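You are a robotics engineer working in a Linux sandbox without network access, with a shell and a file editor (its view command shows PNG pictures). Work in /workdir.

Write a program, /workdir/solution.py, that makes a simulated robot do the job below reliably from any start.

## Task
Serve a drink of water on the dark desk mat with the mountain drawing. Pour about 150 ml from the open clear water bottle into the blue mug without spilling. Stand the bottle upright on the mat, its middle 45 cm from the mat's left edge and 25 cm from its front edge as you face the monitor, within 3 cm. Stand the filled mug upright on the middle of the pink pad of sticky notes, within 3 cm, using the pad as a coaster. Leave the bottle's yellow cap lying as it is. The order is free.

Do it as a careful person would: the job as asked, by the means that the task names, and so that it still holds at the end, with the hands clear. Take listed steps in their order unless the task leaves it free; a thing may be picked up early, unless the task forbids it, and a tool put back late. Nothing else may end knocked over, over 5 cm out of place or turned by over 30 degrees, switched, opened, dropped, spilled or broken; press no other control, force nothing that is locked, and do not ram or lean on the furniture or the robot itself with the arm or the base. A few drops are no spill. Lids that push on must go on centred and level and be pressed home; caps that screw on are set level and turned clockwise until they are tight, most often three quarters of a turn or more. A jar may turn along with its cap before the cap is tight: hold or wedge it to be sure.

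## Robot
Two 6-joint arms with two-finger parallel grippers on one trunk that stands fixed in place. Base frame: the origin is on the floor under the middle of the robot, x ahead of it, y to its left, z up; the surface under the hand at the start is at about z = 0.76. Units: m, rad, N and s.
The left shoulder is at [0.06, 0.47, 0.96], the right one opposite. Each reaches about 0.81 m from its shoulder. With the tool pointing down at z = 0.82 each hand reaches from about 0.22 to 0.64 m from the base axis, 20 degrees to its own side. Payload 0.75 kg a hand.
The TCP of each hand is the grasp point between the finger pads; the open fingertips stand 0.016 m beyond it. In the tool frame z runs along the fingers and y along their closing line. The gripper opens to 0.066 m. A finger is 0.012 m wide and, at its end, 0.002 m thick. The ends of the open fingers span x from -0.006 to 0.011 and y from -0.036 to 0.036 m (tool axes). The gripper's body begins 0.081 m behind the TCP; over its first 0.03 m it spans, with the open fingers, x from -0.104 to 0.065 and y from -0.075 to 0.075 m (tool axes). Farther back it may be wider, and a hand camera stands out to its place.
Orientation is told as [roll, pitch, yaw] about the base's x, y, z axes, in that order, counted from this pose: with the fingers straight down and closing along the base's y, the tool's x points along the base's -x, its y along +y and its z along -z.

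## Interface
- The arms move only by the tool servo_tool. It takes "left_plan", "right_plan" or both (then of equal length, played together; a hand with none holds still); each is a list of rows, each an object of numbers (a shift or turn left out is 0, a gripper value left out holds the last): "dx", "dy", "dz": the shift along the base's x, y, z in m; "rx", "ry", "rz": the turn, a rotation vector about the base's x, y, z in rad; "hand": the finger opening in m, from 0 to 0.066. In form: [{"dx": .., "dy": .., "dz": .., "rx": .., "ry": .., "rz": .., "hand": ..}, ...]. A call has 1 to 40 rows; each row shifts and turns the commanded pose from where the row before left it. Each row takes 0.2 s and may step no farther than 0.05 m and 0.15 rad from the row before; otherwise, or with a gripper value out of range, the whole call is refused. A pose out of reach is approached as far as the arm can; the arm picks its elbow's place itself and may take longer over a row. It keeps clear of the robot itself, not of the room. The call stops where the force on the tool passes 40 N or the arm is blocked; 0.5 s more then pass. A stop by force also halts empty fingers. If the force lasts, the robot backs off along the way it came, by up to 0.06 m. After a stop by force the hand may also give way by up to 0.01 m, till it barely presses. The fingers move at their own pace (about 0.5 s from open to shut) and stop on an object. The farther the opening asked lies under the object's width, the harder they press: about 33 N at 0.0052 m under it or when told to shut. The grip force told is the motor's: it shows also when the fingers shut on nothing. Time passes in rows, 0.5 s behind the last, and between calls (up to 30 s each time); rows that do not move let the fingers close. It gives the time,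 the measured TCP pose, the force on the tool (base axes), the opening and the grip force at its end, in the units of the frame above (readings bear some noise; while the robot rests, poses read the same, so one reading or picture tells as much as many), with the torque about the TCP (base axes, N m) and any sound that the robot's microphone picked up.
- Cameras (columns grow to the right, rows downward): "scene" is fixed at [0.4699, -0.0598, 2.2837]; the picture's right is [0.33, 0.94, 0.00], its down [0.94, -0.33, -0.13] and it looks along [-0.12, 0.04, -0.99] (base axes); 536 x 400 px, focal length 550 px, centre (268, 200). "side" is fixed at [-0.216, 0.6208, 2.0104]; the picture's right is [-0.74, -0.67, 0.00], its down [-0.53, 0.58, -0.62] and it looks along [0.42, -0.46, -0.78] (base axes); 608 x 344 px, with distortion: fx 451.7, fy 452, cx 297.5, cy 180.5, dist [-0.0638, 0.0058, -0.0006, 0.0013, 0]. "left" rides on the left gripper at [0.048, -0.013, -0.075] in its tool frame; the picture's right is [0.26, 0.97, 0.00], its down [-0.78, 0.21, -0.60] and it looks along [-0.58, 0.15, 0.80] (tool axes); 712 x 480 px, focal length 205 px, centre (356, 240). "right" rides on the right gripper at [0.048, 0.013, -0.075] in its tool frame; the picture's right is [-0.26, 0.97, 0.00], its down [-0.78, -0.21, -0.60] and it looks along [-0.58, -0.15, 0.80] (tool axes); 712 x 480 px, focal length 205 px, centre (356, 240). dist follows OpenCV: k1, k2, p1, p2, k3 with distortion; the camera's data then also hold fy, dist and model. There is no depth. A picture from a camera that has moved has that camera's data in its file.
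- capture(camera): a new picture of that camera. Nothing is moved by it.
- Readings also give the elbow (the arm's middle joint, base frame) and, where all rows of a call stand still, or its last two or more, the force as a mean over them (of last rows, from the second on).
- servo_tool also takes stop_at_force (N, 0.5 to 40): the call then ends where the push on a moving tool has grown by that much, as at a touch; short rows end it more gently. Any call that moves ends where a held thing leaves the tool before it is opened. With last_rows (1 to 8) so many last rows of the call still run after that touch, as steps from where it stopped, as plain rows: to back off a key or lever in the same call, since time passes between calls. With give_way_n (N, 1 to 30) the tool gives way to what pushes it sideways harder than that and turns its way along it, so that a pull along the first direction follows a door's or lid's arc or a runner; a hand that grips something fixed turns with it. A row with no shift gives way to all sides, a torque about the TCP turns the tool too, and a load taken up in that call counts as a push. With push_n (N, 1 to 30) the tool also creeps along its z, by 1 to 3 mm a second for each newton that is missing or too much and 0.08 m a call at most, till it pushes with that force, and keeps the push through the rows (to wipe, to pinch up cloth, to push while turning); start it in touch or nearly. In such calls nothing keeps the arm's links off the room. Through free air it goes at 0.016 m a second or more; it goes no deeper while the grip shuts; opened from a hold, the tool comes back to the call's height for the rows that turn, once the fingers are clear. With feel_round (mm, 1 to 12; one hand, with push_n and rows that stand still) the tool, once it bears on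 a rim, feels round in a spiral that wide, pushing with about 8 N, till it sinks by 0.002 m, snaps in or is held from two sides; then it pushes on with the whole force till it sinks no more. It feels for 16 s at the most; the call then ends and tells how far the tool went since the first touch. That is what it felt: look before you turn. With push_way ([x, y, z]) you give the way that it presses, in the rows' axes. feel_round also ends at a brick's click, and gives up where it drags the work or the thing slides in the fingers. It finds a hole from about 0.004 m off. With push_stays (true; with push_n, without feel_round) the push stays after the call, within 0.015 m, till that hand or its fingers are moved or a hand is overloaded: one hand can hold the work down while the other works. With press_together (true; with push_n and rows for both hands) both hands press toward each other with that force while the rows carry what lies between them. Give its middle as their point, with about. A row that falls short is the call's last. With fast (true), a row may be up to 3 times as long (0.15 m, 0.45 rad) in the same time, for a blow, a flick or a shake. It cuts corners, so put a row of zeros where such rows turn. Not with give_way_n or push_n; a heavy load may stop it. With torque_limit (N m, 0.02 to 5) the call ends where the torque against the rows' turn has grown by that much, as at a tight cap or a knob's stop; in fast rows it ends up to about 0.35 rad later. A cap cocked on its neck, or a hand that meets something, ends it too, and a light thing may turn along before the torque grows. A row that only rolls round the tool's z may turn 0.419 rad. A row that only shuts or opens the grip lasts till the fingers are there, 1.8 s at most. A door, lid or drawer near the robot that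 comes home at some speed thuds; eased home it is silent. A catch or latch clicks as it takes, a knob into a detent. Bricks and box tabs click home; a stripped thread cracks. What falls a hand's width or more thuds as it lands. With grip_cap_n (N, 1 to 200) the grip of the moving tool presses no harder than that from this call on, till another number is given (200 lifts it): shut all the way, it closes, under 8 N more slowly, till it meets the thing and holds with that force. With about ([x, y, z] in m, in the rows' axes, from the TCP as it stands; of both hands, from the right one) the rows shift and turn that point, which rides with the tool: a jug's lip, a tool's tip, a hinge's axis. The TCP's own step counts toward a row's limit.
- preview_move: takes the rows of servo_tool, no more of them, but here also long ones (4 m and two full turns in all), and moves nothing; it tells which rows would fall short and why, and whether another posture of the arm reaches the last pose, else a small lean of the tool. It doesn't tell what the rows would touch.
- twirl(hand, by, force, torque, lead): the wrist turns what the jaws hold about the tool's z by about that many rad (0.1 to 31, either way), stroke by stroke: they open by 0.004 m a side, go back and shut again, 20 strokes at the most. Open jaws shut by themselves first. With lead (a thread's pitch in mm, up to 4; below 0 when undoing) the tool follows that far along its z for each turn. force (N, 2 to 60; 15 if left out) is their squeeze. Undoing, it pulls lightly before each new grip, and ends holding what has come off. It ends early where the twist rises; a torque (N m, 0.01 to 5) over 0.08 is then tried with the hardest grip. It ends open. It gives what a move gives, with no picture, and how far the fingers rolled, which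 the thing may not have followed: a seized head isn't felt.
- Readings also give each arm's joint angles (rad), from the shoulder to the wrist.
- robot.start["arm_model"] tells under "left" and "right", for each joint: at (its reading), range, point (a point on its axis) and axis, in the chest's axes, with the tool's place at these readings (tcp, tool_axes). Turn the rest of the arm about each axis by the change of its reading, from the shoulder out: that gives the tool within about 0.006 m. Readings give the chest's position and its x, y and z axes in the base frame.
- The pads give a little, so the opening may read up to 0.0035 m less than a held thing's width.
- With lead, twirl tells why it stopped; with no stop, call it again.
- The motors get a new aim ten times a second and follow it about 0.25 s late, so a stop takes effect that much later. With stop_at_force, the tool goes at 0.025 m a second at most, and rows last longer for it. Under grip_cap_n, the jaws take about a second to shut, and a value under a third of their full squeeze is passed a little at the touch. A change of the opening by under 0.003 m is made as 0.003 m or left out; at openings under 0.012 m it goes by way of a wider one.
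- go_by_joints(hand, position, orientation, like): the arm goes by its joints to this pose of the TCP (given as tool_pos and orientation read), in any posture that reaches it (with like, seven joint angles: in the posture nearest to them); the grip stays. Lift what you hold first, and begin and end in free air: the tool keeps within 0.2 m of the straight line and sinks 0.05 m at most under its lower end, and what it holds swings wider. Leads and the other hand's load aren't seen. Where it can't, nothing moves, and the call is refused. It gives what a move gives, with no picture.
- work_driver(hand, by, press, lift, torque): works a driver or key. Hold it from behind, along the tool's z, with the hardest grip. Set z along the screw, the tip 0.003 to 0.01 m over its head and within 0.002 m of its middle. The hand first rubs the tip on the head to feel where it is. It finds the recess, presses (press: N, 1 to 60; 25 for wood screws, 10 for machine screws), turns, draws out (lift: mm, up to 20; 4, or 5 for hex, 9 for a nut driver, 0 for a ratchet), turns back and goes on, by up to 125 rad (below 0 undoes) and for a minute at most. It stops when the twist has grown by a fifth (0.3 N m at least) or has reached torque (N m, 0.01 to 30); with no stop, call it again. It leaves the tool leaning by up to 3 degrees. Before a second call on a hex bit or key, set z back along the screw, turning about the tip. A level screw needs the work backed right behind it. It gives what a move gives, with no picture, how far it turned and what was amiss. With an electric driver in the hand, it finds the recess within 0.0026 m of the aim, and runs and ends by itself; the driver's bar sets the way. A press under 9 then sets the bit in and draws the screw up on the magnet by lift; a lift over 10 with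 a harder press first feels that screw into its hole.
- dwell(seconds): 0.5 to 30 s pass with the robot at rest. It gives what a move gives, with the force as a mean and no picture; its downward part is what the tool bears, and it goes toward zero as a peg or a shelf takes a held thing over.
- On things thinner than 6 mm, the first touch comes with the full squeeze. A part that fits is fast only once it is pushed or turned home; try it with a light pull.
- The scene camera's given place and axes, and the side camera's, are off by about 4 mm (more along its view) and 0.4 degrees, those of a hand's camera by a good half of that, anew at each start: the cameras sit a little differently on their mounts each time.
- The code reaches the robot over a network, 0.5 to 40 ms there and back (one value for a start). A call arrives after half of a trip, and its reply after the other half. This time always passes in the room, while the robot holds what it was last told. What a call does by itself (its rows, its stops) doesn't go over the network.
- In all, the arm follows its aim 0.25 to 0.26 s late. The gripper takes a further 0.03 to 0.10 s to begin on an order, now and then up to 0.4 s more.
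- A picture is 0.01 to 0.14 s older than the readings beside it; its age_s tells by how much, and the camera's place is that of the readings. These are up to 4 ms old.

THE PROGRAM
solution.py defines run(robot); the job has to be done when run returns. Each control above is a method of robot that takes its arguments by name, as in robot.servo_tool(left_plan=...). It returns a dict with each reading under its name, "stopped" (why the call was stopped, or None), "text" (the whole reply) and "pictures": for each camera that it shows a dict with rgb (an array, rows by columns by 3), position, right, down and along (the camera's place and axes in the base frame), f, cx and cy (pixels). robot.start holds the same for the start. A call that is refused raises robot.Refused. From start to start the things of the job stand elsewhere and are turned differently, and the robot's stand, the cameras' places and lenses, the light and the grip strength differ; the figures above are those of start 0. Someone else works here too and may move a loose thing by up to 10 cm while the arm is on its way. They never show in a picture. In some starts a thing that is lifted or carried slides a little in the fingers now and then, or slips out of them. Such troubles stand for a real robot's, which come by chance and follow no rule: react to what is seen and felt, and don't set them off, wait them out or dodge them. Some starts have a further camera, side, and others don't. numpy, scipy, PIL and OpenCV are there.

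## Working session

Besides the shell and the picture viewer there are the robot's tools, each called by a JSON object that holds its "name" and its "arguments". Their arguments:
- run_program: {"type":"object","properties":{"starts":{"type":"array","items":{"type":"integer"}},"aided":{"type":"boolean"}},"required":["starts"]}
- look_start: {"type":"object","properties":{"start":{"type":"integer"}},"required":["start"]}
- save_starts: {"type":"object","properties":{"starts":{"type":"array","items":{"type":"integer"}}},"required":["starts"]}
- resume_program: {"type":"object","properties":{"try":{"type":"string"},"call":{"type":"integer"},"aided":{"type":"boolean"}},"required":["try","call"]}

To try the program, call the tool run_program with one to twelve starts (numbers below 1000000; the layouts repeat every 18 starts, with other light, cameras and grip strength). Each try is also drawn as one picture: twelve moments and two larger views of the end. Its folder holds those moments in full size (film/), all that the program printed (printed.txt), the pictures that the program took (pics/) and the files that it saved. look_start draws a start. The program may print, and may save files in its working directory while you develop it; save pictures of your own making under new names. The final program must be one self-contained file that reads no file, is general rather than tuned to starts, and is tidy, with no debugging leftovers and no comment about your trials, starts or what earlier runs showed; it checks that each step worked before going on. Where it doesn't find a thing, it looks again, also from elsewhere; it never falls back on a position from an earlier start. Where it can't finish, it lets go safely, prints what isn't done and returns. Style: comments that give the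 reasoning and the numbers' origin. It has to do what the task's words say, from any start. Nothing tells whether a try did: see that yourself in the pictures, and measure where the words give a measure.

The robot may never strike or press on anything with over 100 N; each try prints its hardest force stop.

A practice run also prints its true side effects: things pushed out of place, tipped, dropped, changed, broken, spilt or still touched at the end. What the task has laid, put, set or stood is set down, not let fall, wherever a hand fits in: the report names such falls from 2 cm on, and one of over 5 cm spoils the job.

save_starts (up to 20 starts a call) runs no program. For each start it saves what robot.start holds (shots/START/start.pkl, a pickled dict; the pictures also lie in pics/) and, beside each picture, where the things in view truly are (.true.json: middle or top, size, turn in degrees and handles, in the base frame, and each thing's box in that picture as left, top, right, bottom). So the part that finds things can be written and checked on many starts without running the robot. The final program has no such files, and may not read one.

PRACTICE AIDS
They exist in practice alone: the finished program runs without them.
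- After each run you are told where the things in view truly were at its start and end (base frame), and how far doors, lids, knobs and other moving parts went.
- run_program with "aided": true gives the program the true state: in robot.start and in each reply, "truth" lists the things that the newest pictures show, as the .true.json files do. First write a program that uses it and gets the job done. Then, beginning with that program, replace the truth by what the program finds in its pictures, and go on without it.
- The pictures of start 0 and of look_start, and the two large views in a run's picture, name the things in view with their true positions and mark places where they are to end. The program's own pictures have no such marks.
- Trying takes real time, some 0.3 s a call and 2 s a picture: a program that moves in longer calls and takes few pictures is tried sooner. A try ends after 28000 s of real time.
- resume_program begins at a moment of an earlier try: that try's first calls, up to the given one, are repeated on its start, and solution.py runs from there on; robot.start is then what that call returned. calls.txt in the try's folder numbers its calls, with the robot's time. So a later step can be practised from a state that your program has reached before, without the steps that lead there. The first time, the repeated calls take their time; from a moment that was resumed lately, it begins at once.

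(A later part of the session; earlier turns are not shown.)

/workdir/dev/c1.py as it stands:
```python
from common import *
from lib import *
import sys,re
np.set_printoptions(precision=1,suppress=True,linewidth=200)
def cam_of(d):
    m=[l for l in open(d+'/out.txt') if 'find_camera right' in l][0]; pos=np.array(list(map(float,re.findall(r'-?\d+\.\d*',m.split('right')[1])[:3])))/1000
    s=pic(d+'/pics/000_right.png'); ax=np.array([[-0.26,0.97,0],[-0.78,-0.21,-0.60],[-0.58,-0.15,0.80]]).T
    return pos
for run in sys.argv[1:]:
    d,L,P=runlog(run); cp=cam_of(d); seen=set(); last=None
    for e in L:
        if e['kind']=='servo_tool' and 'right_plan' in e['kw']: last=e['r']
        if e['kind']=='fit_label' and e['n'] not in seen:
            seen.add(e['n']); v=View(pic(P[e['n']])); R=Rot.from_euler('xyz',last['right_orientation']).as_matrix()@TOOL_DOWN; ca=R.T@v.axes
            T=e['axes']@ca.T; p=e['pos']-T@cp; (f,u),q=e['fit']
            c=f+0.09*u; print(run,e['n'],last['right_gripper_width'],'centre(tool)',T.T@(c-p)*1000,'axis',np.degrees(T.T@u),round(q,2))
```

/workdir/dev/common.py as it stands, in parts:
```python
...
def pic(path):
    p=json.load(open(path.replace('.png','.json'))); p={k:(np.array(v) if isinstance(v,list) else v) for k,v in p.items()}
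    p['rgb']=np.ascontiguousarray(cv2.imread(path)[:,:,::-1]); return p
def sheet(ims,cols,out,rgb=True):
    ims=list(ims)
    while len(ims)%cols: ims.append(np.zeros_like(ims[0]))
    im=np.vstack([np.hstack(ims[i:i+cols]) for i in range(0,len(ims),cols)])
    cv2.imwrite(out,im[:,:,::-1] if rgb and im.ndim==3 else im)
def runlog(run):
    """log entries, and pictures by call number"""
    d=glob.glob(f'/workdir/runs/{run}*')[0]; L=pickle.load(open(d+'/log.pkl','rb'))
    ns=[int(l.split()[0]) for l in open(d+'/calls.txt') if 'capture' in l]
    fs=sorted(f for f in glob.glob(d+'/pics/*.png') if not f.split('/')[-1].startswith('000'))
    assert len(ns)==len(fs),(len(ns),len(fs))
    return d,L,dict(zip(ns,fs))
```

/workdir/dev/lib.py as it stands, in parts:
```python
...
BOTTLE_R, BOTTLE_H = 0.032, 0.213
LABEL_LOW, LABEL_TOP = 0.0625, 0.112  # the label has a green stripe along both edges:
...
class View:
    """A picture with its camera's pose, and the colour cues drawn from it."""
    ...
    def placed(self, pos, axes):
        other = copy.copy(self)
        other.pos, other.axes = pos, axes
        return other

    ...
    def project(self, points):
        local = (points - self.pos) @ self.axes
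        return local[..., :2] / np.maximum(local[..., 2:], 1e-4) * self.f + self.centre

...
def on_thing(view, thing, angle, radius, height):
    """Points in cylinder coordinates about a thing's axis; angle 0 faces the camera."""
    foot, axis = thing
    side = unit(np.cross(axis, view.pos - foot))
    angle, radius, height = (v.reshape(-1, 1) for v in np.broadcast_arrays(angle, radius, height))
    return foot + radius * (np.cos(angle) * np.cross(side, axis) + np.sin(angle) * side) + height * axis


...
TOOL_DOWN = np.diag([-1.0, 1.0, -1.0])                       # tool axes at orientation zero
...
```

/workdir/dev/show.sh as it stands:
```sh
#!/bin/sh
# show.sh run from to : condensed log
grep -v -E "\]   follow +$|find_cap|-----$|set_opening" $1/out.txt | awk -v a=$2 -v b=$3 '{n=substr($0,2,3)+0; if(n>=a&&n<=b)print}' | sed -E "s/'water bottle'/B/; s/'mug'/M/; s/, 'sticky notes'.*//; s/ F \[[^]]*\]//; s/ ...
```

```bash
cd /workdir; dev/show.sh runs/006_start3 0 75 | grep -v -E "find_pad|find_mug|truth" | cut -c1-150; python dev/c1.py 006_start3 006_start8 2>&1 | head -40
```

```text
[ 1 3.9] move left to [ 240. 550. 1060.] err(tool) [-0. -1.8 -4. ] rot [ 2.2 -0.1 0.3] w 0.0660 sl [ 2. 16. 7. 5. 5. 5.] 
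[ 2 7] move right to [ 240. -550. 1060.] err(tool) [ 0.3 0.6 -3.2] rot [-1.4 0. -0.3] w 0.0660 sl [ 2. 16. 7. 5. 5. 5.] 
[ 3 7] find_mat [ 414.1 -152.6 763. ] -0.3 12.1 (0.4s)
[ 4 7] find_camera left [ 47. -15.7 -74.3] 
[ 5 7] locate span 8 [4.8 1. 3.1] [-1. -0.1 1.6] (0.7s)
[ 5 7] look left offs [ 0.6 -1.2 -1.5 -1. 0.5 -1. ] q [ 25. 108.7 106.1 -1.3 94.4 55.2] (0.7s)
[ 6 7] find_camera right [ 44.9 12.9 -73.9] 
[ 7 7] locate span 8 [ 3.3 -5. -1.1] [-2. -0.1 3.9] (0.9s)
[ 7 7] look right offs [ 1.1 -0.4 -0.1 -1.9 -1.2 -2.9] q [-25.1 109.2 106.5 1.2 93.5 -35.3] (1.0s)
[ 8 7] fit_rim [424.4 99.5 763. ] q 0.67 
[ 8 7] find_handle 90.0 
[ 8 7] find_bottle [ 453.1 -283.6 763. ] q 0.25 
[ 8 7] carry_mug left pitch 62.0 side -1.0 az -60.5->-65.9 to [313.2 -96.9 773. ] merit 19.4
[ 9 11] plan_route room [54.4 54.8] min 54.4 len 501.4 
[ 10 13.9] move left to [393.1 247.6 972.3] err(tool) [ 6.4 -1.1 2.3] rot [-0.4 1. -0.4] w 0.0300 sl [ 2. 16. 7. 5. 5. 5.] 
[ 11 13.9] fit_rim [424.5 99.5 763. ] q 0.66 
[ 11 13.9] find_bottle [ 453.1 -283.6 763. ] q 0.24 
[ 12 13.9] locate span 3 [-1.2 2.3 -0. ] [-0.3 -0.1 -0.3] (0.6s)
[ 12 13.9] look left offs [ 1. -0.7 -0.9 -1.6 0.3 -0.2] q [-30.8 81.2 101.8 -7.8 51.9 25.6] (0.6s)
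[ 12 13.9] plan_route room [76. 54.8] min 54.8 len 156.1 
[ 13 16.7] move left to [456.4 117.6 931. ] err(tool) [4.3 1.5 3.8] rot [-0.1 0.3 -0.2] w 0.0300 sl [ 2. 16. 7. 5. 5. 5.] 
[ 14 16.7] locate span 3 [-1.2 0.1 1.8] [-0.1 0. -0. ] (0.6s)
[ 14 16.7] look left offs [ 0.9 -0.4 -0.7 -1.7 0.4 -0.2] q [-38.5 58.1 80.8 -13.8 42.3 32. ] (0.6s)
[ 14 16.7] fit_rim [425.1 98.5 763. ] q 0.84 
[ 15 18.7] move left to [457.1 116.6 876. ] err(tool) [-2.1 -0.5 0.6] rot [ 0.2 -0.2 0. ] w 0.0300 sl [ 2. 16. 7. 5. 5. 5.] 
[ 16 18.7] locate span 3 [-0.1 0.1 0.3] [ 0.1 0.2 -0. ] (0.5s)
[ 16 18.7] look left offs [ 0.9 -0.4 -0.8 -1.6 0.6 -0.3] q [-38.7 53. 83.4 -17.1 34.8 35.9] (0.5s)
[ 16 18.7] fit_rim [425.4 98.1 763. ] q 0.84 
[ 17 20.4] move left to [457.4 116.3 841. ] err(tool) [ 0.4 -1.1 -0.4] rot [0.2 0.1 0.1] w 0.0300 sl [ 2. 16. 7. 5. 5. 5.] 
[ 18 21.1] move left to [457.4 116.3 841. ] err(tool) [1.4 0. 1.2] rot [-0.1 0.1 0. ] w 0.0300 sl [ 2. 16. 7. 4. 5. 4.] 
[ 19 22.5] take left width 0.0063 foot(tool) [ 35.1 -40.1 67.2] 
[ 20 23.8] follow load [420.5 100. 780.6] tilt 1.4 
[ 20 23.8] move left to [459.3 118.2 864.2] err(tool) [ 5.7 -2.5 5.9] rot [ 0.8 1.1 -0. ] w 0.0057 sl [ 2. 22. 7. 4. 0. 4.] 
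[ 21 23.8] locate span 3 [-0. 0.3 0. ] [-0.1 -0. -0.1] (0.4s)
[ 21 23.8] look left offs [ 1. -0.4 -0.7 -1.9 0.5 0.1] q [-38.6 51.3 84.6 -17.1 32.9 36.6] (0.5s)
[ 21 23.8] fit_held_mug foot [418.5 100.1 784.4] d [-1.9 0.1 3.6] dtilt [-4.5 1.9 0.1] q 0.45 
[ 22 25.6] follow load [427.5 97.1 791. ] tilt 0.5 
[ 22 25.6] move left to [458.7 112.3 863.2] err(tool) [-2.4 1.5 -2.2] rot [-0.1 -0.5 0. ] w 0.0057 sl [ 3. 22. 7. 4. 0. 4.] 
[ 23 25.6] find_bottle [ 453.1 -283.6 763. ] q 0.25 
[ 23 25.6] plan_route room [44.9 39. ] min 39.0 len 232.4 
[ 24 27.6] follow load [387.9 33. 787.9] tilt 0.3 
[ 24 27.6] move left to [422.7 44.2 868.5] err(tool) [ 3.8 -0.7 4.1] rot [-0. 0.6 0.2] w 0.0057 sl [ 3. 22. 7. 4. 0. 4.] 
[ 25 27.6] find_bottle [ 453.1 -283.6 763. ] q 0.25 
[ 25 27.6] plan_route room [49.4 39. ] min 39.0 len 155.9 
[ 26 30.8] follow load [ 314.9 -101.4 793.3] tilt 0.7 
[ 26 30.8] move left to [347.3 -91. 873.2] err(tool) [1.3 1. 4.3] rot [-0.7 0.3 -0.1] w 0.0057 sl [ 3. 22. 7. 4. 0. 4.] 
[ 27 30.8] find_bottle [ 453.1 -283.6 763. ] q 0.24 
[ 28 30.8] locate span 3 [ 0.4 -0.7 1.8] [-0.2 -0.1 0.3] (0.5s)
[ 28 30.8] look left offs [ 1. -0.3 -0.9 -1.7 0.6 -0.3] q [-65. 33.3 48.4 7.1 49.8 0.1] (0.5s)
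[ 28 30.8] fit_held_mug foot [ 315.3 -102.7 795.1] d [-0.6 -0.3 -0.3] dtilt [-0.1 0.5 0. ] q 0.44 
[ 29 32.6] follow load [ 311.6 -100.3 783.2] tilt 0.5 
[ 29 32.6] move left to [347.3 -90.9 857.7] err(tool) [ 0.6 -0.2 -1.6] rot [0.1 0.5 0.1] w 0.0057 sl [ 3. 22. 8. 3. 6. 3.] 
[ 30 33.5] follow load [311.1 -99.6 779. ] tilt 0.5 
[ 31 34.2] follow load [ 311.1 -100.1 775. ] tilt 0.5 
[ 32 35] follow load [ 311.2 -100.5 774.1] tilt 0.3 
[ 33 35.7] follow load [ 311.8 -101.3 773.9] tilt 0.1 
[ 35 39.2] move left to [346.8 -90.6 933. ] err(tool) [-2.3 -2.3 3.8] rot [0.5 0.1 0.1] w 0.0297 sl [ 3. 22. 8. 3. 6. 3.] 
[ 35 39.2] plan_route room [26.1 59.1] min 26.1 len 666.3 
[ 36 44.4] move left to [ 240. 550. 1060.] err(tool) [ -4. 0.5 -16.3] rot [ 0.7 -1.5 -0.3] w 0.0297 sl [ 3. 22. 8. 3. 6. 3.] 
[ 37 44.4] fit_rim [ 309.5 -101.6 763. ] q 0.61 
[ 37 44.4] fit_rim [ 310.6 -102.5 773. ] q 0.58 
[ 37 44.4] find_handle 81.0 
[ 37 44.4] find_bottle [ 453.1 -283.6 763. ] q 0.25 
[ 37 44.4] serve az 55.7 watch [303.1 -64.4 964.9] [-59.3 60. 0. ]
[ 38 46.1] plan_route room [54.4 63.2] min 54.4 len 626.8 
[ 39 49.8] move left to [287.1 99.3 994.6] err(tool) [5.4 0.7 6.6] rot [-1.5 1.3 0. ] w 0.0657 sl [ 3. 22. 8. 3. 6. 3.] 
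[ 40 49.8] fit_rim [ 309.9 -101.5 763. ] q 0.64 
[ 40 49.8] fit_rim [ 310.6 -102.6 773. ] q 0.56 
[ 40 49.8] find_bottle [ 453.1 -283.6 763. ] q 0.24 
[ 41 49.8] locate span 3 [ 1.4 1.1 -1.8] [ 0. -0.2 -0.1] (0.6s)
[ 41 49.8] look left offs [ 1.2 -0.3 -0.6 -1.6 0.1 -0.1] q [-61.5 76.4 93.3 7.4 52.6 -11.8] (0.6s)
[ 41 49.8] plan_route room [77. 63.2] min 63.2 len 169.0 
[ 42 52.6] move left to [303.1 -64.4 964.9] err(tool) [4.4 0.2 5. ] rot [ 0. 0.3 -0.1] w 0.0657 sl [ 3. 22. 8. 3. 6. 3.] 
[ 43 52.6] locate span 3 [-2.2 0.1 0.9] [-0. 0.2 0. ] (0.5s)
[ 43 52.6] look left offs [ 1. -0.1 -0.4 -1.7 0.2 -0.3] q [-68. 50.8 63.4 6.5 48.1 -9.8] (0.5s)
[ 43 52.6] fit_rim [ 312. -103.2 773. ] q 0.70 
[ 44 56.5] plan_route room [33.8 39.4] min 33.7 len 363.9 (0.8s)
[ 45 59.2] move right to [ 355.8 -425.6 978.7] err(tool) [-2.8 -2.3 -2.3] rot [ 0.5 -0.4 0. ] w 0.0660 sl [ 2. 16. 7. 5. 5. 5.] 
[ 46 59.2] fit_rim [ 309.7 -101.3 763. ] q 0.53 
[ 46 59.2] fit_rim [ 310.4 -101.9 773. ] q 0.50 
[ 46 59.2] find_bottle [ 453.1 -283.6 763. ] q 0.25 
[ 47 59.2] locate span 3 FAILED 
[ 47 59.2] locate span 8 FAILED 
[ 47 59.2] look right offs [ 1.1 -0.4 -0.1 -1.9 -1.2 -2.9] q [ 43.1 97.4 145.7 84.5 -60.5 -42.4] 
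[ 47 59.2] plan_route room [35.7 39.4] min 33.9 len 168.4 
[ 48 61.4] move right to [ 314.1 -284.5 902. ] err(tool) [-0.2 2.1 0.3] rot [-0.1 -0.3 -0.4] w 0.0660 sl [ 2. 16. 7. 5. 5. 5.] 
[ 49 61.4] locate span 3 [ 2.7 -0.1 -1. ] [-0. 0.4 -0.3] 
[ 49 61.4] look right offs [ 0.3 -0.6 -0.4 -2.2 -0.7 -3.1] q [ 70.7 67.8 142.4 77.6 -69.8 -12.6] 
[ 49 61.4] fit_label foot [ 450.7 -283.1 763.5] d [-2.3 0.5 0.5] dtilt [ 0. 0. -0.] q 0.45 (0.3s)
[ 50 63.7] move right to [ 381.7 -283.6 853. ] err(tool) [ 2. -0.3 -0.6] rot [-0.2 0.2 -0.2] w 0.0660 sl [ 2. 16. 7. 5. 5. 5.] 
[ 51 63.7] locate span 3 [-0.3 1.7 1.3] [-0.1 -0. -0.1] 
[ 51 63.7] look right offs [ 0.7 -0.3 -0.6 -1.5 -0.5 -3.6] q [ 54.9 52.7 135.5 58.6 -70.2 -3.1] (0.3s)
[ 51 63.7] fit_label foot [ 451.8 -283. 763.4] d [1. 0.1 0.4] dtilt [ 0. -0. 0.] q 0.40 (0.3s)
[ 52 65.5] move right to [ 417.8 -283.2 853. ] err(tool) [ 2.2 -1.5 -0.7] rot [ 0. 0.4 -0.2] w 0.0660 sl [ 2. 16. 7. 5. 4. 6.] 
[ 53 66.3] move right to [ 417.8 -283.2 853. ] err(tool) [ 0.3 -0.2 1.3] rot [ 0.1 0. -0.2] w 0.0660 sl [ 2. 16. 7. 5. 4. 6.] 
[ 54 66.3] locate span 3 [0.2 0.3 0.9] [0.1 0.4 0.1] 
[ 54 66.3] look right offs [ 0.6 0.1 -0.6 -1.5 0.2 -3.9] q [ 47.5 51.5 130.7 52.4 -67.3 -5.5] 
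[ 54 66.3] fit_label foot [ 453.2 -283. 764.1] d [ 1.4 -0. 1.1] dtilt [ 0. -0. 0.] q 0.44 (0.3s)
[ 55 68.4] move right to [ 454.2 -283. 853. ] err(tool) [0.5 0. 0.3] rot [-0.1 0.4 -0. ] w 0.0660 sl [ 1. 16. 7. 4. 0. 6.] 
[ 56 69.8] take right width 0.0591 foot(tool) [86.6 0.3 21. ] 
[ 57 71.2] follow load [ 449.4 -282.2 780.5] tilt 1.0 
[ 57 71.2] move right to [ 455.5 -283.2 877.1] err(tool) [ 7.9 0.9 -0.1] rot [ 0.1 1. -0.1] w 0.0588 sl [ 1. 22. 8. 1. 0. 6.] 
[ 58 71.2] fit_label foot [ 464.8 -286.4 783.6] d [15.3 -4.2 3.1] dtilt [-3.7 -1.7 0.1] q 0.55 (0.3s)
[ 58 71.2] fit_label foot [ 464.7 -286.4 783.6] d [15.5 -4.2 15.1] dtilt [-3.7 -1.7 0.1] q 0.55 (0.3s)
[ 59 72.8] follow load [ 453.8 -284.2 788.3] tilt 0.4 
[ 59 72.8] move right to [ 442.9 -284.9 874. ] err(tool) [-0.6 -1.7 0.8] rot [0.1 0.2 0.4] w 0.0588 sl [ 1. 22. 8. 1. 3. 4.] 
[ 60 72.8] fit_rim [ 309.6 -101.5 763. ] q 0.53 
[ 60 72.8] fit_rim [ 310.3 -101.9 773. ] q 0.51 
[ 61 72.8] locate span 3 [-0.5 -2.7 -0.6] [-0.2 -0.1 -0.2] (0.5s)
[ 61 72.8] look left offs [ 0.8 -0.5 -1. -1.7 0.2 -0.3] q [-68. 50.8 63.4 6.5 48.1 -9.8] (0.5s)
[ 61 72.8] fit_rim [ 312. -103.3 773. ] q 0.72 
[ 61 72.8] plan_route room [65.1 59.9] min 59.9 len 92.8 
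[ 62 77.8] follow load [ 426.6 -184.3 794.8] tilt 2.3 
[ 62 77.8] move right to [ 429.2 -195.7 886. ] err(tool) [5.2 3.5 0.4] rot [-0.6 0.9 2.1] w 0.0585 sl [ 1. 22. 8. 1. 3. 4.] 
[ 63 77.8] fit_label foot [ 430. -183.8 792.6] d [ 3.4 0.5 -2.2] dtilt [ 0.5 -2.1 -0. ] q 0.50 (0.3s)
[ 63 77.8] fit_label foot [ 430.1 -183.7 792.6] d [4. 0.5 9.8] dtilt [ 0.6 -2.2 -0. ] q 0.50 (0.3s)
[ 64 83] follow load [ 482.4 -216.9 832.8] tilt 58.5 
[ 64 83] move right to [ 414.4 -185.6 878.9] err(tool) [ 1. -1.6 1.2] rot [-2.1 -0.9 -1.1] w 0.0585 sl [ 1. 22. 8. 1. 3. 4.] 
[ 65 83] fit_rim [ 312.8 -103.5 773. ] q 0.86 
[ 65 83] fit_ring foot [ 487.1 -223.2 828.7] d [ 4.7 -6.4 -4. ] dtilt [-0. -0. -0.] q 0.41 
[ 65 83] water_in_mug None 
[ 66 83.8] follow load [ 480.3 -218. 831.3] tilt 58.0 
[ 66 83.8] move right to [ 412.9 -182.6 880.9] err(tool) [ 0.5 0.3 -0.5] rot [-0.4 -0.3 -0.1] w 0.0585 sl [ 1. 22. 8. 1. 3. 4.] 
[ 67 83.8] fit_rim [ 312.8 -103.5 773. ] q 0.83 
[ 67 83.8] fit_ring foot [ 480.5 -218.8 830.8] d [ 0.2 -0.8 -0.4] dtilt [ 0. 0. -0.] q 0.41 
[ 67 83.8] water_in_mug None 
[ 68 84.7] follow load [ 481.3 -219.9 832.7] tilt 59.5 
[ 68 84.7] move right to [ 413.1 -182.3 879.8] err(tool) [ 0.4 -0.5 -1. ] rot [0.4 0.1 0.1] w 0.0585 sl [ 1. 22. 8. 1. 3. 4.] 
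[ 69 84.7] fit_rim [ 312.9 -103.6 773. ] q 0.84 
[ 69 84.7] fit_ring foot [ 482.4 -221.2 831.8] d [ 1.1 -1.3 -1. ] dtilt [-0. 0. -0.] q 0.44 
[ 69 84.7] water_in_mug None 
[ 70 85.5] follow load [ 484.1 -219.5 833.4] tilt 61.0 
[ 70 85.5] move right to [ 412.7 -181.9 878.9] err(tool) [ 0.5 -0.7 0.8] rot [-0.1 -0. -0. ] w 0.0585 sl [ 1. 22. 8. 1. 3. 4.] 
[ 71 85.5] fit_rim [ 312.9 -103.6 773. ] q 0.87 
[ 71 85.5] fit_ring foot [ 486. -221.7 831.3] d [ 1.9 -2.2 -2.1] dtilt [-0. -0. 0.] q 0.44 
[ 71 85.5] water_in_mug None 
[ 72 86.4] follow load [ 484.6 -220. 833.8] tilt 62.7 
[ 72 86.4] move right to [ 412.1 -181. 878.8] err(tool) [0. 0.5 0.5] rot [ 0.1 -0.1 -0.2] w 0.0585 sl [ 1. 22. 8. 1. 3. 4.] 
[ 73 86.4] fit_rim [ 313. -103.6 773. ] q 0.92 
[ 73 86.4] fit_ring foot [ 486.4 -221.5 832.5] d [ 1.8 -1.5 -1.3] dtilt [ 0. -0. 0.] q 0.41 
[ 73 86.4] water_in_mug None 
[ 74 87.2] follow load [ 486.3 -221.7 835.3] tilt 64.0 
[ 74 87.2] move right to [ 412. -180.7 878.6] err(tool) [0.3 0. 0.3] rot [-0. 0.1 -0. ] w 0.0585 sl [ 1. 22. 8. 1. 3. 4.] 
[ 75 87.2] fit_rim [ 313. -103.7 773. ] q 0.92 
[ 75 87.2] fit_ring foot [ 486.3 -221.1 835.3] d [0. 0.6 0. ] dtilt [-0. 0. -0.] q 0.45 
[ 75 87.2] water_in_mug None 
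006_start3 49 0.066 centre(tool) [ 10.6  -0.6 141.2] axis [-55.3  -0.4 -15. ] 0.45
006_start3 51 0.066 centre(tool) [-19.6  -1.5  68.7] axis [-55.3  -0.2 -15. ] 0.4
006_start3 54 0.066 centre(tool) [-10.3  -0.2  32.3] axis [-55.2  -0.1 -15.2] 0.44
006_start3 58 0.0588 centre(tool) [-6.7  1.8  8.8] axis [-54.7   3.7 -16.5] 0.55
006_start3 63 0.0585 centre(tool) [-4.6  1.5  9.2] axis [-54.8   1.5 -16.6] 0.5
006_start3 129 0.0585 centre(tool) [-2.4  1.3  9.7] axis [-54.8   1.1 -16.7] 0.49
006_start8 55 0.0659 centre(tool) [ 15.3 -17.1 157.1] axis [-55.5   2.7 -13.9] 0.37
006_start8 60 0.0659 centre(tool) [-22.5 -18.7  62.1] axis [-54.8   1.2 -16.8] 0.27
006_start8 70 0.0659 centre(tool) [ 31.8  -6.4 109.5] axis [-56.    0.1 -12.3] 0.55
006_start8 80 0.0659 centre(tool) [ 20.9 -14.  113.9] axis [-55.6   1.5 -13.8] 0.54
006_start8 85 0.0659 centre(tool) [-18.5  -3.   66.4] axis [-55.3   0.5 -14.9] 0.43
006_start8 87 0.0659 centre(tool) [-9.3  0.6 34.3] axis [-55.3  -0.4 -15.1] 0.43
006_start8 91 0.0601 centre(tool) [-0.5 -0.3 -1.7] axis [-54.8   0.7 -16.8] 0.37
006_start8 98 0.0601 centre(tool) [-0.3  0.  -1.6] axis [-54.9   0.9 -16.3] 0.32
006_start8 158 0.0601 centre(tool) [-0.6 -0.4 -1.7] axis [-54.8   0.2 -16.7] 0.33
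006_start8 180 0.0601 centre(tool) [-0.7 -0.2 -1.8] axis [-54.7   0.6 -17. ] 0.32
```

```bash
cd /workdir/dev; cat > /tmp/a.py <<'E'
import sys; sys.path.insert(0,'/workdir/dev')
from common import *
d,L,P=runlog('006_start3'); ims=[pic(P[n])['rgb'] for n in (51,54,58)]
d,L,P=runlog('006_start8'); ims+=[pic(P[n])['rgb'] for n in (85,87,91)]
sheet([np.hstack([ims[i],ims[i+3]]) for i in range(3)],1,'/workdir/v/a.png')
E
python /tmp/a.py; cat ../runs/006_start3/printed.txt; grep -n "truth" ../runs/006_start3/out.txt | sed -n 14,30p | cut -c1-200
```

```text
solution.py:1357: UserWarning: Gimbal lock detected. Setting third angle to zero since it is not possible to uniquely determine all angles.
  self.take_posture(arm, BENT_UP)
[126] The mug holds 141 ml.
[138] Done: the drink is served.
bottle-goal [0.  0.3 0. ] mug-pad [-2.4 -5.4 10. ]
94:[ 27   30.8]   truth {'water bottle': ([449.0, -285.0, 870.0], 0), 'mug': ([314.0, -86.0, 841.0], 1), 'sticky notes': ([309.0, -98.0, 768.0], 0)}
98:[ 28   30.8]   truth {'water bottle': ([449.0, -285.0, 870.0], 0), 'mug': ([314.0, -86.0, 841.0], 1), 'sticky notes': ([309.0, -98.0, 768.0], 0)}
119:[ 37   44.4]   truth {'water bottle': ([449.0, -285.0, 870.0], 0), 'mug': ([310.0, -86.0, 821.0], 0), 'sticky notes': ([309.0, -99.0, 768.0], 0)}
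137:[ 40   49.8]   truth {'water bottle': ([449.0, -285.0, 870.0], 0), 'mug': ([310.0, -86.0, 821.0], 0), 'sticky notes': ([309.0, -99.0, 768.0], 0)}
145:[ 41   49.8]   truth {'water bottle': ([449.0, -285.0, 870.0], 0), 'mug': ([310.0, -86.0, 821.0], 0), 'sticky notes': ([309.0, -99.0, 768.0], 0)}
151:[ 43   52.6]   truth {'water bottle': ([449.0, -285.0, 870.0], 0), 'mug': ([310.0, -86.0, 821.0], 0), 'sticky notes': ([309.0, -99.0, 768.0], 0)}
164:[ 46   59.2]   truth {'water bottle': ([449.0, -285.0, 870.0], 0), 'mug': ([310.0, -86.0, 821.0], 0), 'sticky notes': ([309.0, -99.0, 768.0], 0)}
172:[ 47   59.2]   truth {'water bottle': ([449.0, -285.0, 870.0], 0), 'mug': ([310.0, -86.0, 821.0], 0), 'sticky notes': ([309.0, -99.0, 768.0], 0)}
179:[ 49   61.4]   truth {'water bottle': ([449.0, -285.0, 870.0], 0), 'mug': ([310.0, -86.0, 821.0], 0), 'sticky notes': ([309.0, -99.0, 768.0], 0)}
185:[ 51   63.7]   truth {'water bottle': ([449.0, -285.0, 870.0], 0), 'mug': ([310.0, -86.0, 821.0], 0), 'sticky notes': ([309.0, -99.0, 768.0], 0)}
193:[ 54   66.3]   truth {'water bottle': ([449.0, -285.0, 870.0], 0), 'mug': ([310.0, -86.0, 821.0], 0), 'sticky notes': ([309.0, -99.0, 768.0], 0)}
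203:[ 58   71.2]   truth {'water bottle': ([458.0, -282.0, 888.0], 3), 'mug': ([310.0, -86.0, 821.0], 0), 'sticky notes': ([309.0, -99.0, 768.0], 0)}
209:[ 60   72.8]   truth {'water bottle': ([448.0, -287.0, 893.0], 3), 'mug': ([310.0, -86.0, 821.0], 0), 'sticky notes': ([309.0, -99.0, 768.0], 0)}
216:[ 61   72.8]   truth {'water bottle': ([448.0, -286.0, 893.0], 3), 'mug': ([310.0, -86.0, 821.0], 0), 'sticky notes': ([309.0, -99.0, 768.0], 0)}
225:[ 63   77.8]   truth {'water bottle': ([425.0, -186.0, 896.0], 2), 'mug': ([310.0, -86.0, 821.0], 0), 'sticky notes': ([309.0, -99.0, 768.0], 0)}
231:[ 65   83.0]   truth {'water bottle': ([403.0, -170.0, 887.0], 59), 'mug': ([310.0, -86.0, 821.0], 0), 'sticky notes': ([309.0, -99.0, 768.0], 0)}
237:[ 67   83.8]   truth {'water bottle': ([400.0, -167.0, 888.0], 58), 'mug': ([310.0, -86.0, 821.0], 0), 'sticky notes': ([309.0, -99.0, 768.0], 0)}
```

View /workdir/v/a.png

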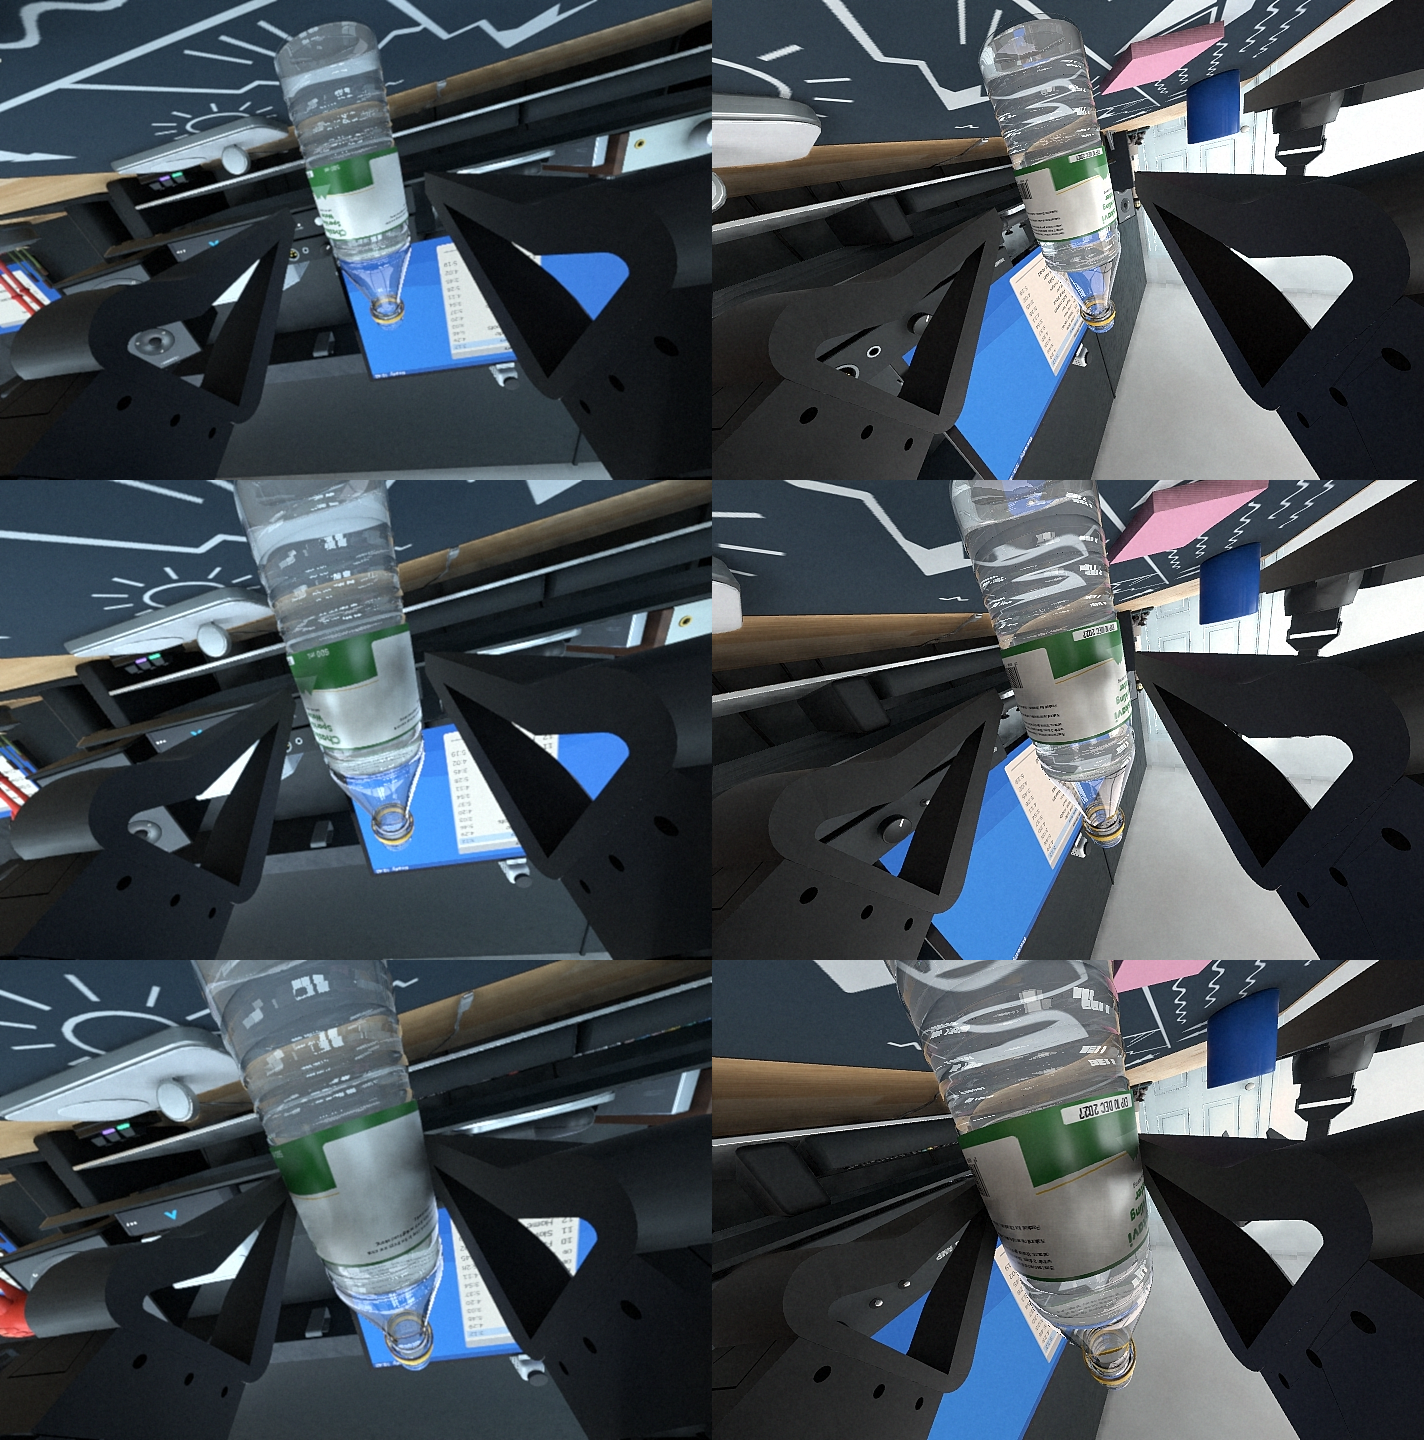

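```bash
cd /workdir/dev; cat > c2.py <<'E'
import sys; sys.path.insert(0,'/workdir/dev')
from common import *
from lib import *
from c1 import cam_of
def overlay(run,n,box=(230,110,490,330),k=4):
    d,L,P=runlog(run); cp=cam_of(d); last=None
    for e in L:
        if e['kind']=='servo_tool' and 'right_plan' in e['kw']: last=e['r']
        if e['kind']=='fit_label' and e['n']==n: break
    p=pic(P[n]); v=View(p); R=Rot.from_euler('xyz',last['right_orientation']).as_matrix()@TOOL_DOWN; ca=R.T@v.axes
    vt=v.placed(cp,ca); vw=v.placed(e['pos'],e['axes'])
    im=(255*(p['rgb']/255.)**0.6).astype(np.uint8)[box[1]:box[3],box[0]:box[2]]; im=cv2.resize(im,None,fx=k,fy=k,interpolation=cv2.INTER_CUBIC)
    def dots(px,c):
        for u in px.reshape(-1,2): cv2.circle(im,tuple(np.round((u+0.5-box[:2])*k-0.5).astype(int)),1,c,-1)
    edges = np.array([[(-0.0027, 0.0331, 0.0075), (-0.0200, 0.0378, -0.0395)],[(0.0105, 0.0377, 0.0085), (0.0161, 0.0520, -0.0215)]])
    pts=np.vstack([np.linspace(*x,30) for x in edges]); pts[:,1]-=(0.066-last['right_gripper_width'])/2
    dots(vt.project(np.vstack([pts,pts*[1,-1,1]])),(255,255,0))
    b=e['fit'][0]; dist=np.linalg.norm(np.cross(vw.pos-b[0],b[1])); fl=np.arccos(BOTTLE_R/dist)
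    dots(vw.project(on_thing(vw,b,np.linspace(-fl,fl,30),BOTTLE_R,np.array([[LABEL_LOW],[LABEL_TOP]]))),(255,0,0))
    dots(vw.project(on_thing(vw,b,[[-fl],[fl]],BOTTLE_R,np.linspace(0.03,0.13,40))),(255,0,255))
    return im
if __name__=='__main__':
    a=sys.argv[1:]; sheet([overlay(r,int(n)) for r,n in zip(a[::2],a[1::2])],2,'/workdir/v/a.png')
E
sed -i 's/^for run in sys.argv\[1:\]:/for run in (sys.argv[1:] if __name__=="__main__" else []):/' c1.py
python c2.py 006_start3 54 006_start8 87 006_start3 58 006_start8 91; grep find_camera ../runs/006*/out.txt
```

```text
../runs/006_start3/out.txt:[  4    7.0]   find_camera left [ 47.  -15.7 -74.3] 
../runs/006_start3/out.txt:[  6    7.0]   find_camera right [ 44.9  12.9 -73.9] 
../runs/006_start8/out.txt:[  4    6.6]   find_camera left [ 47.2 -14.7 -74.8] 
../runs/006_start8/out.txt:[  6    6.6]   find_camera right [ 44.3  13.5 -75.1] 
```

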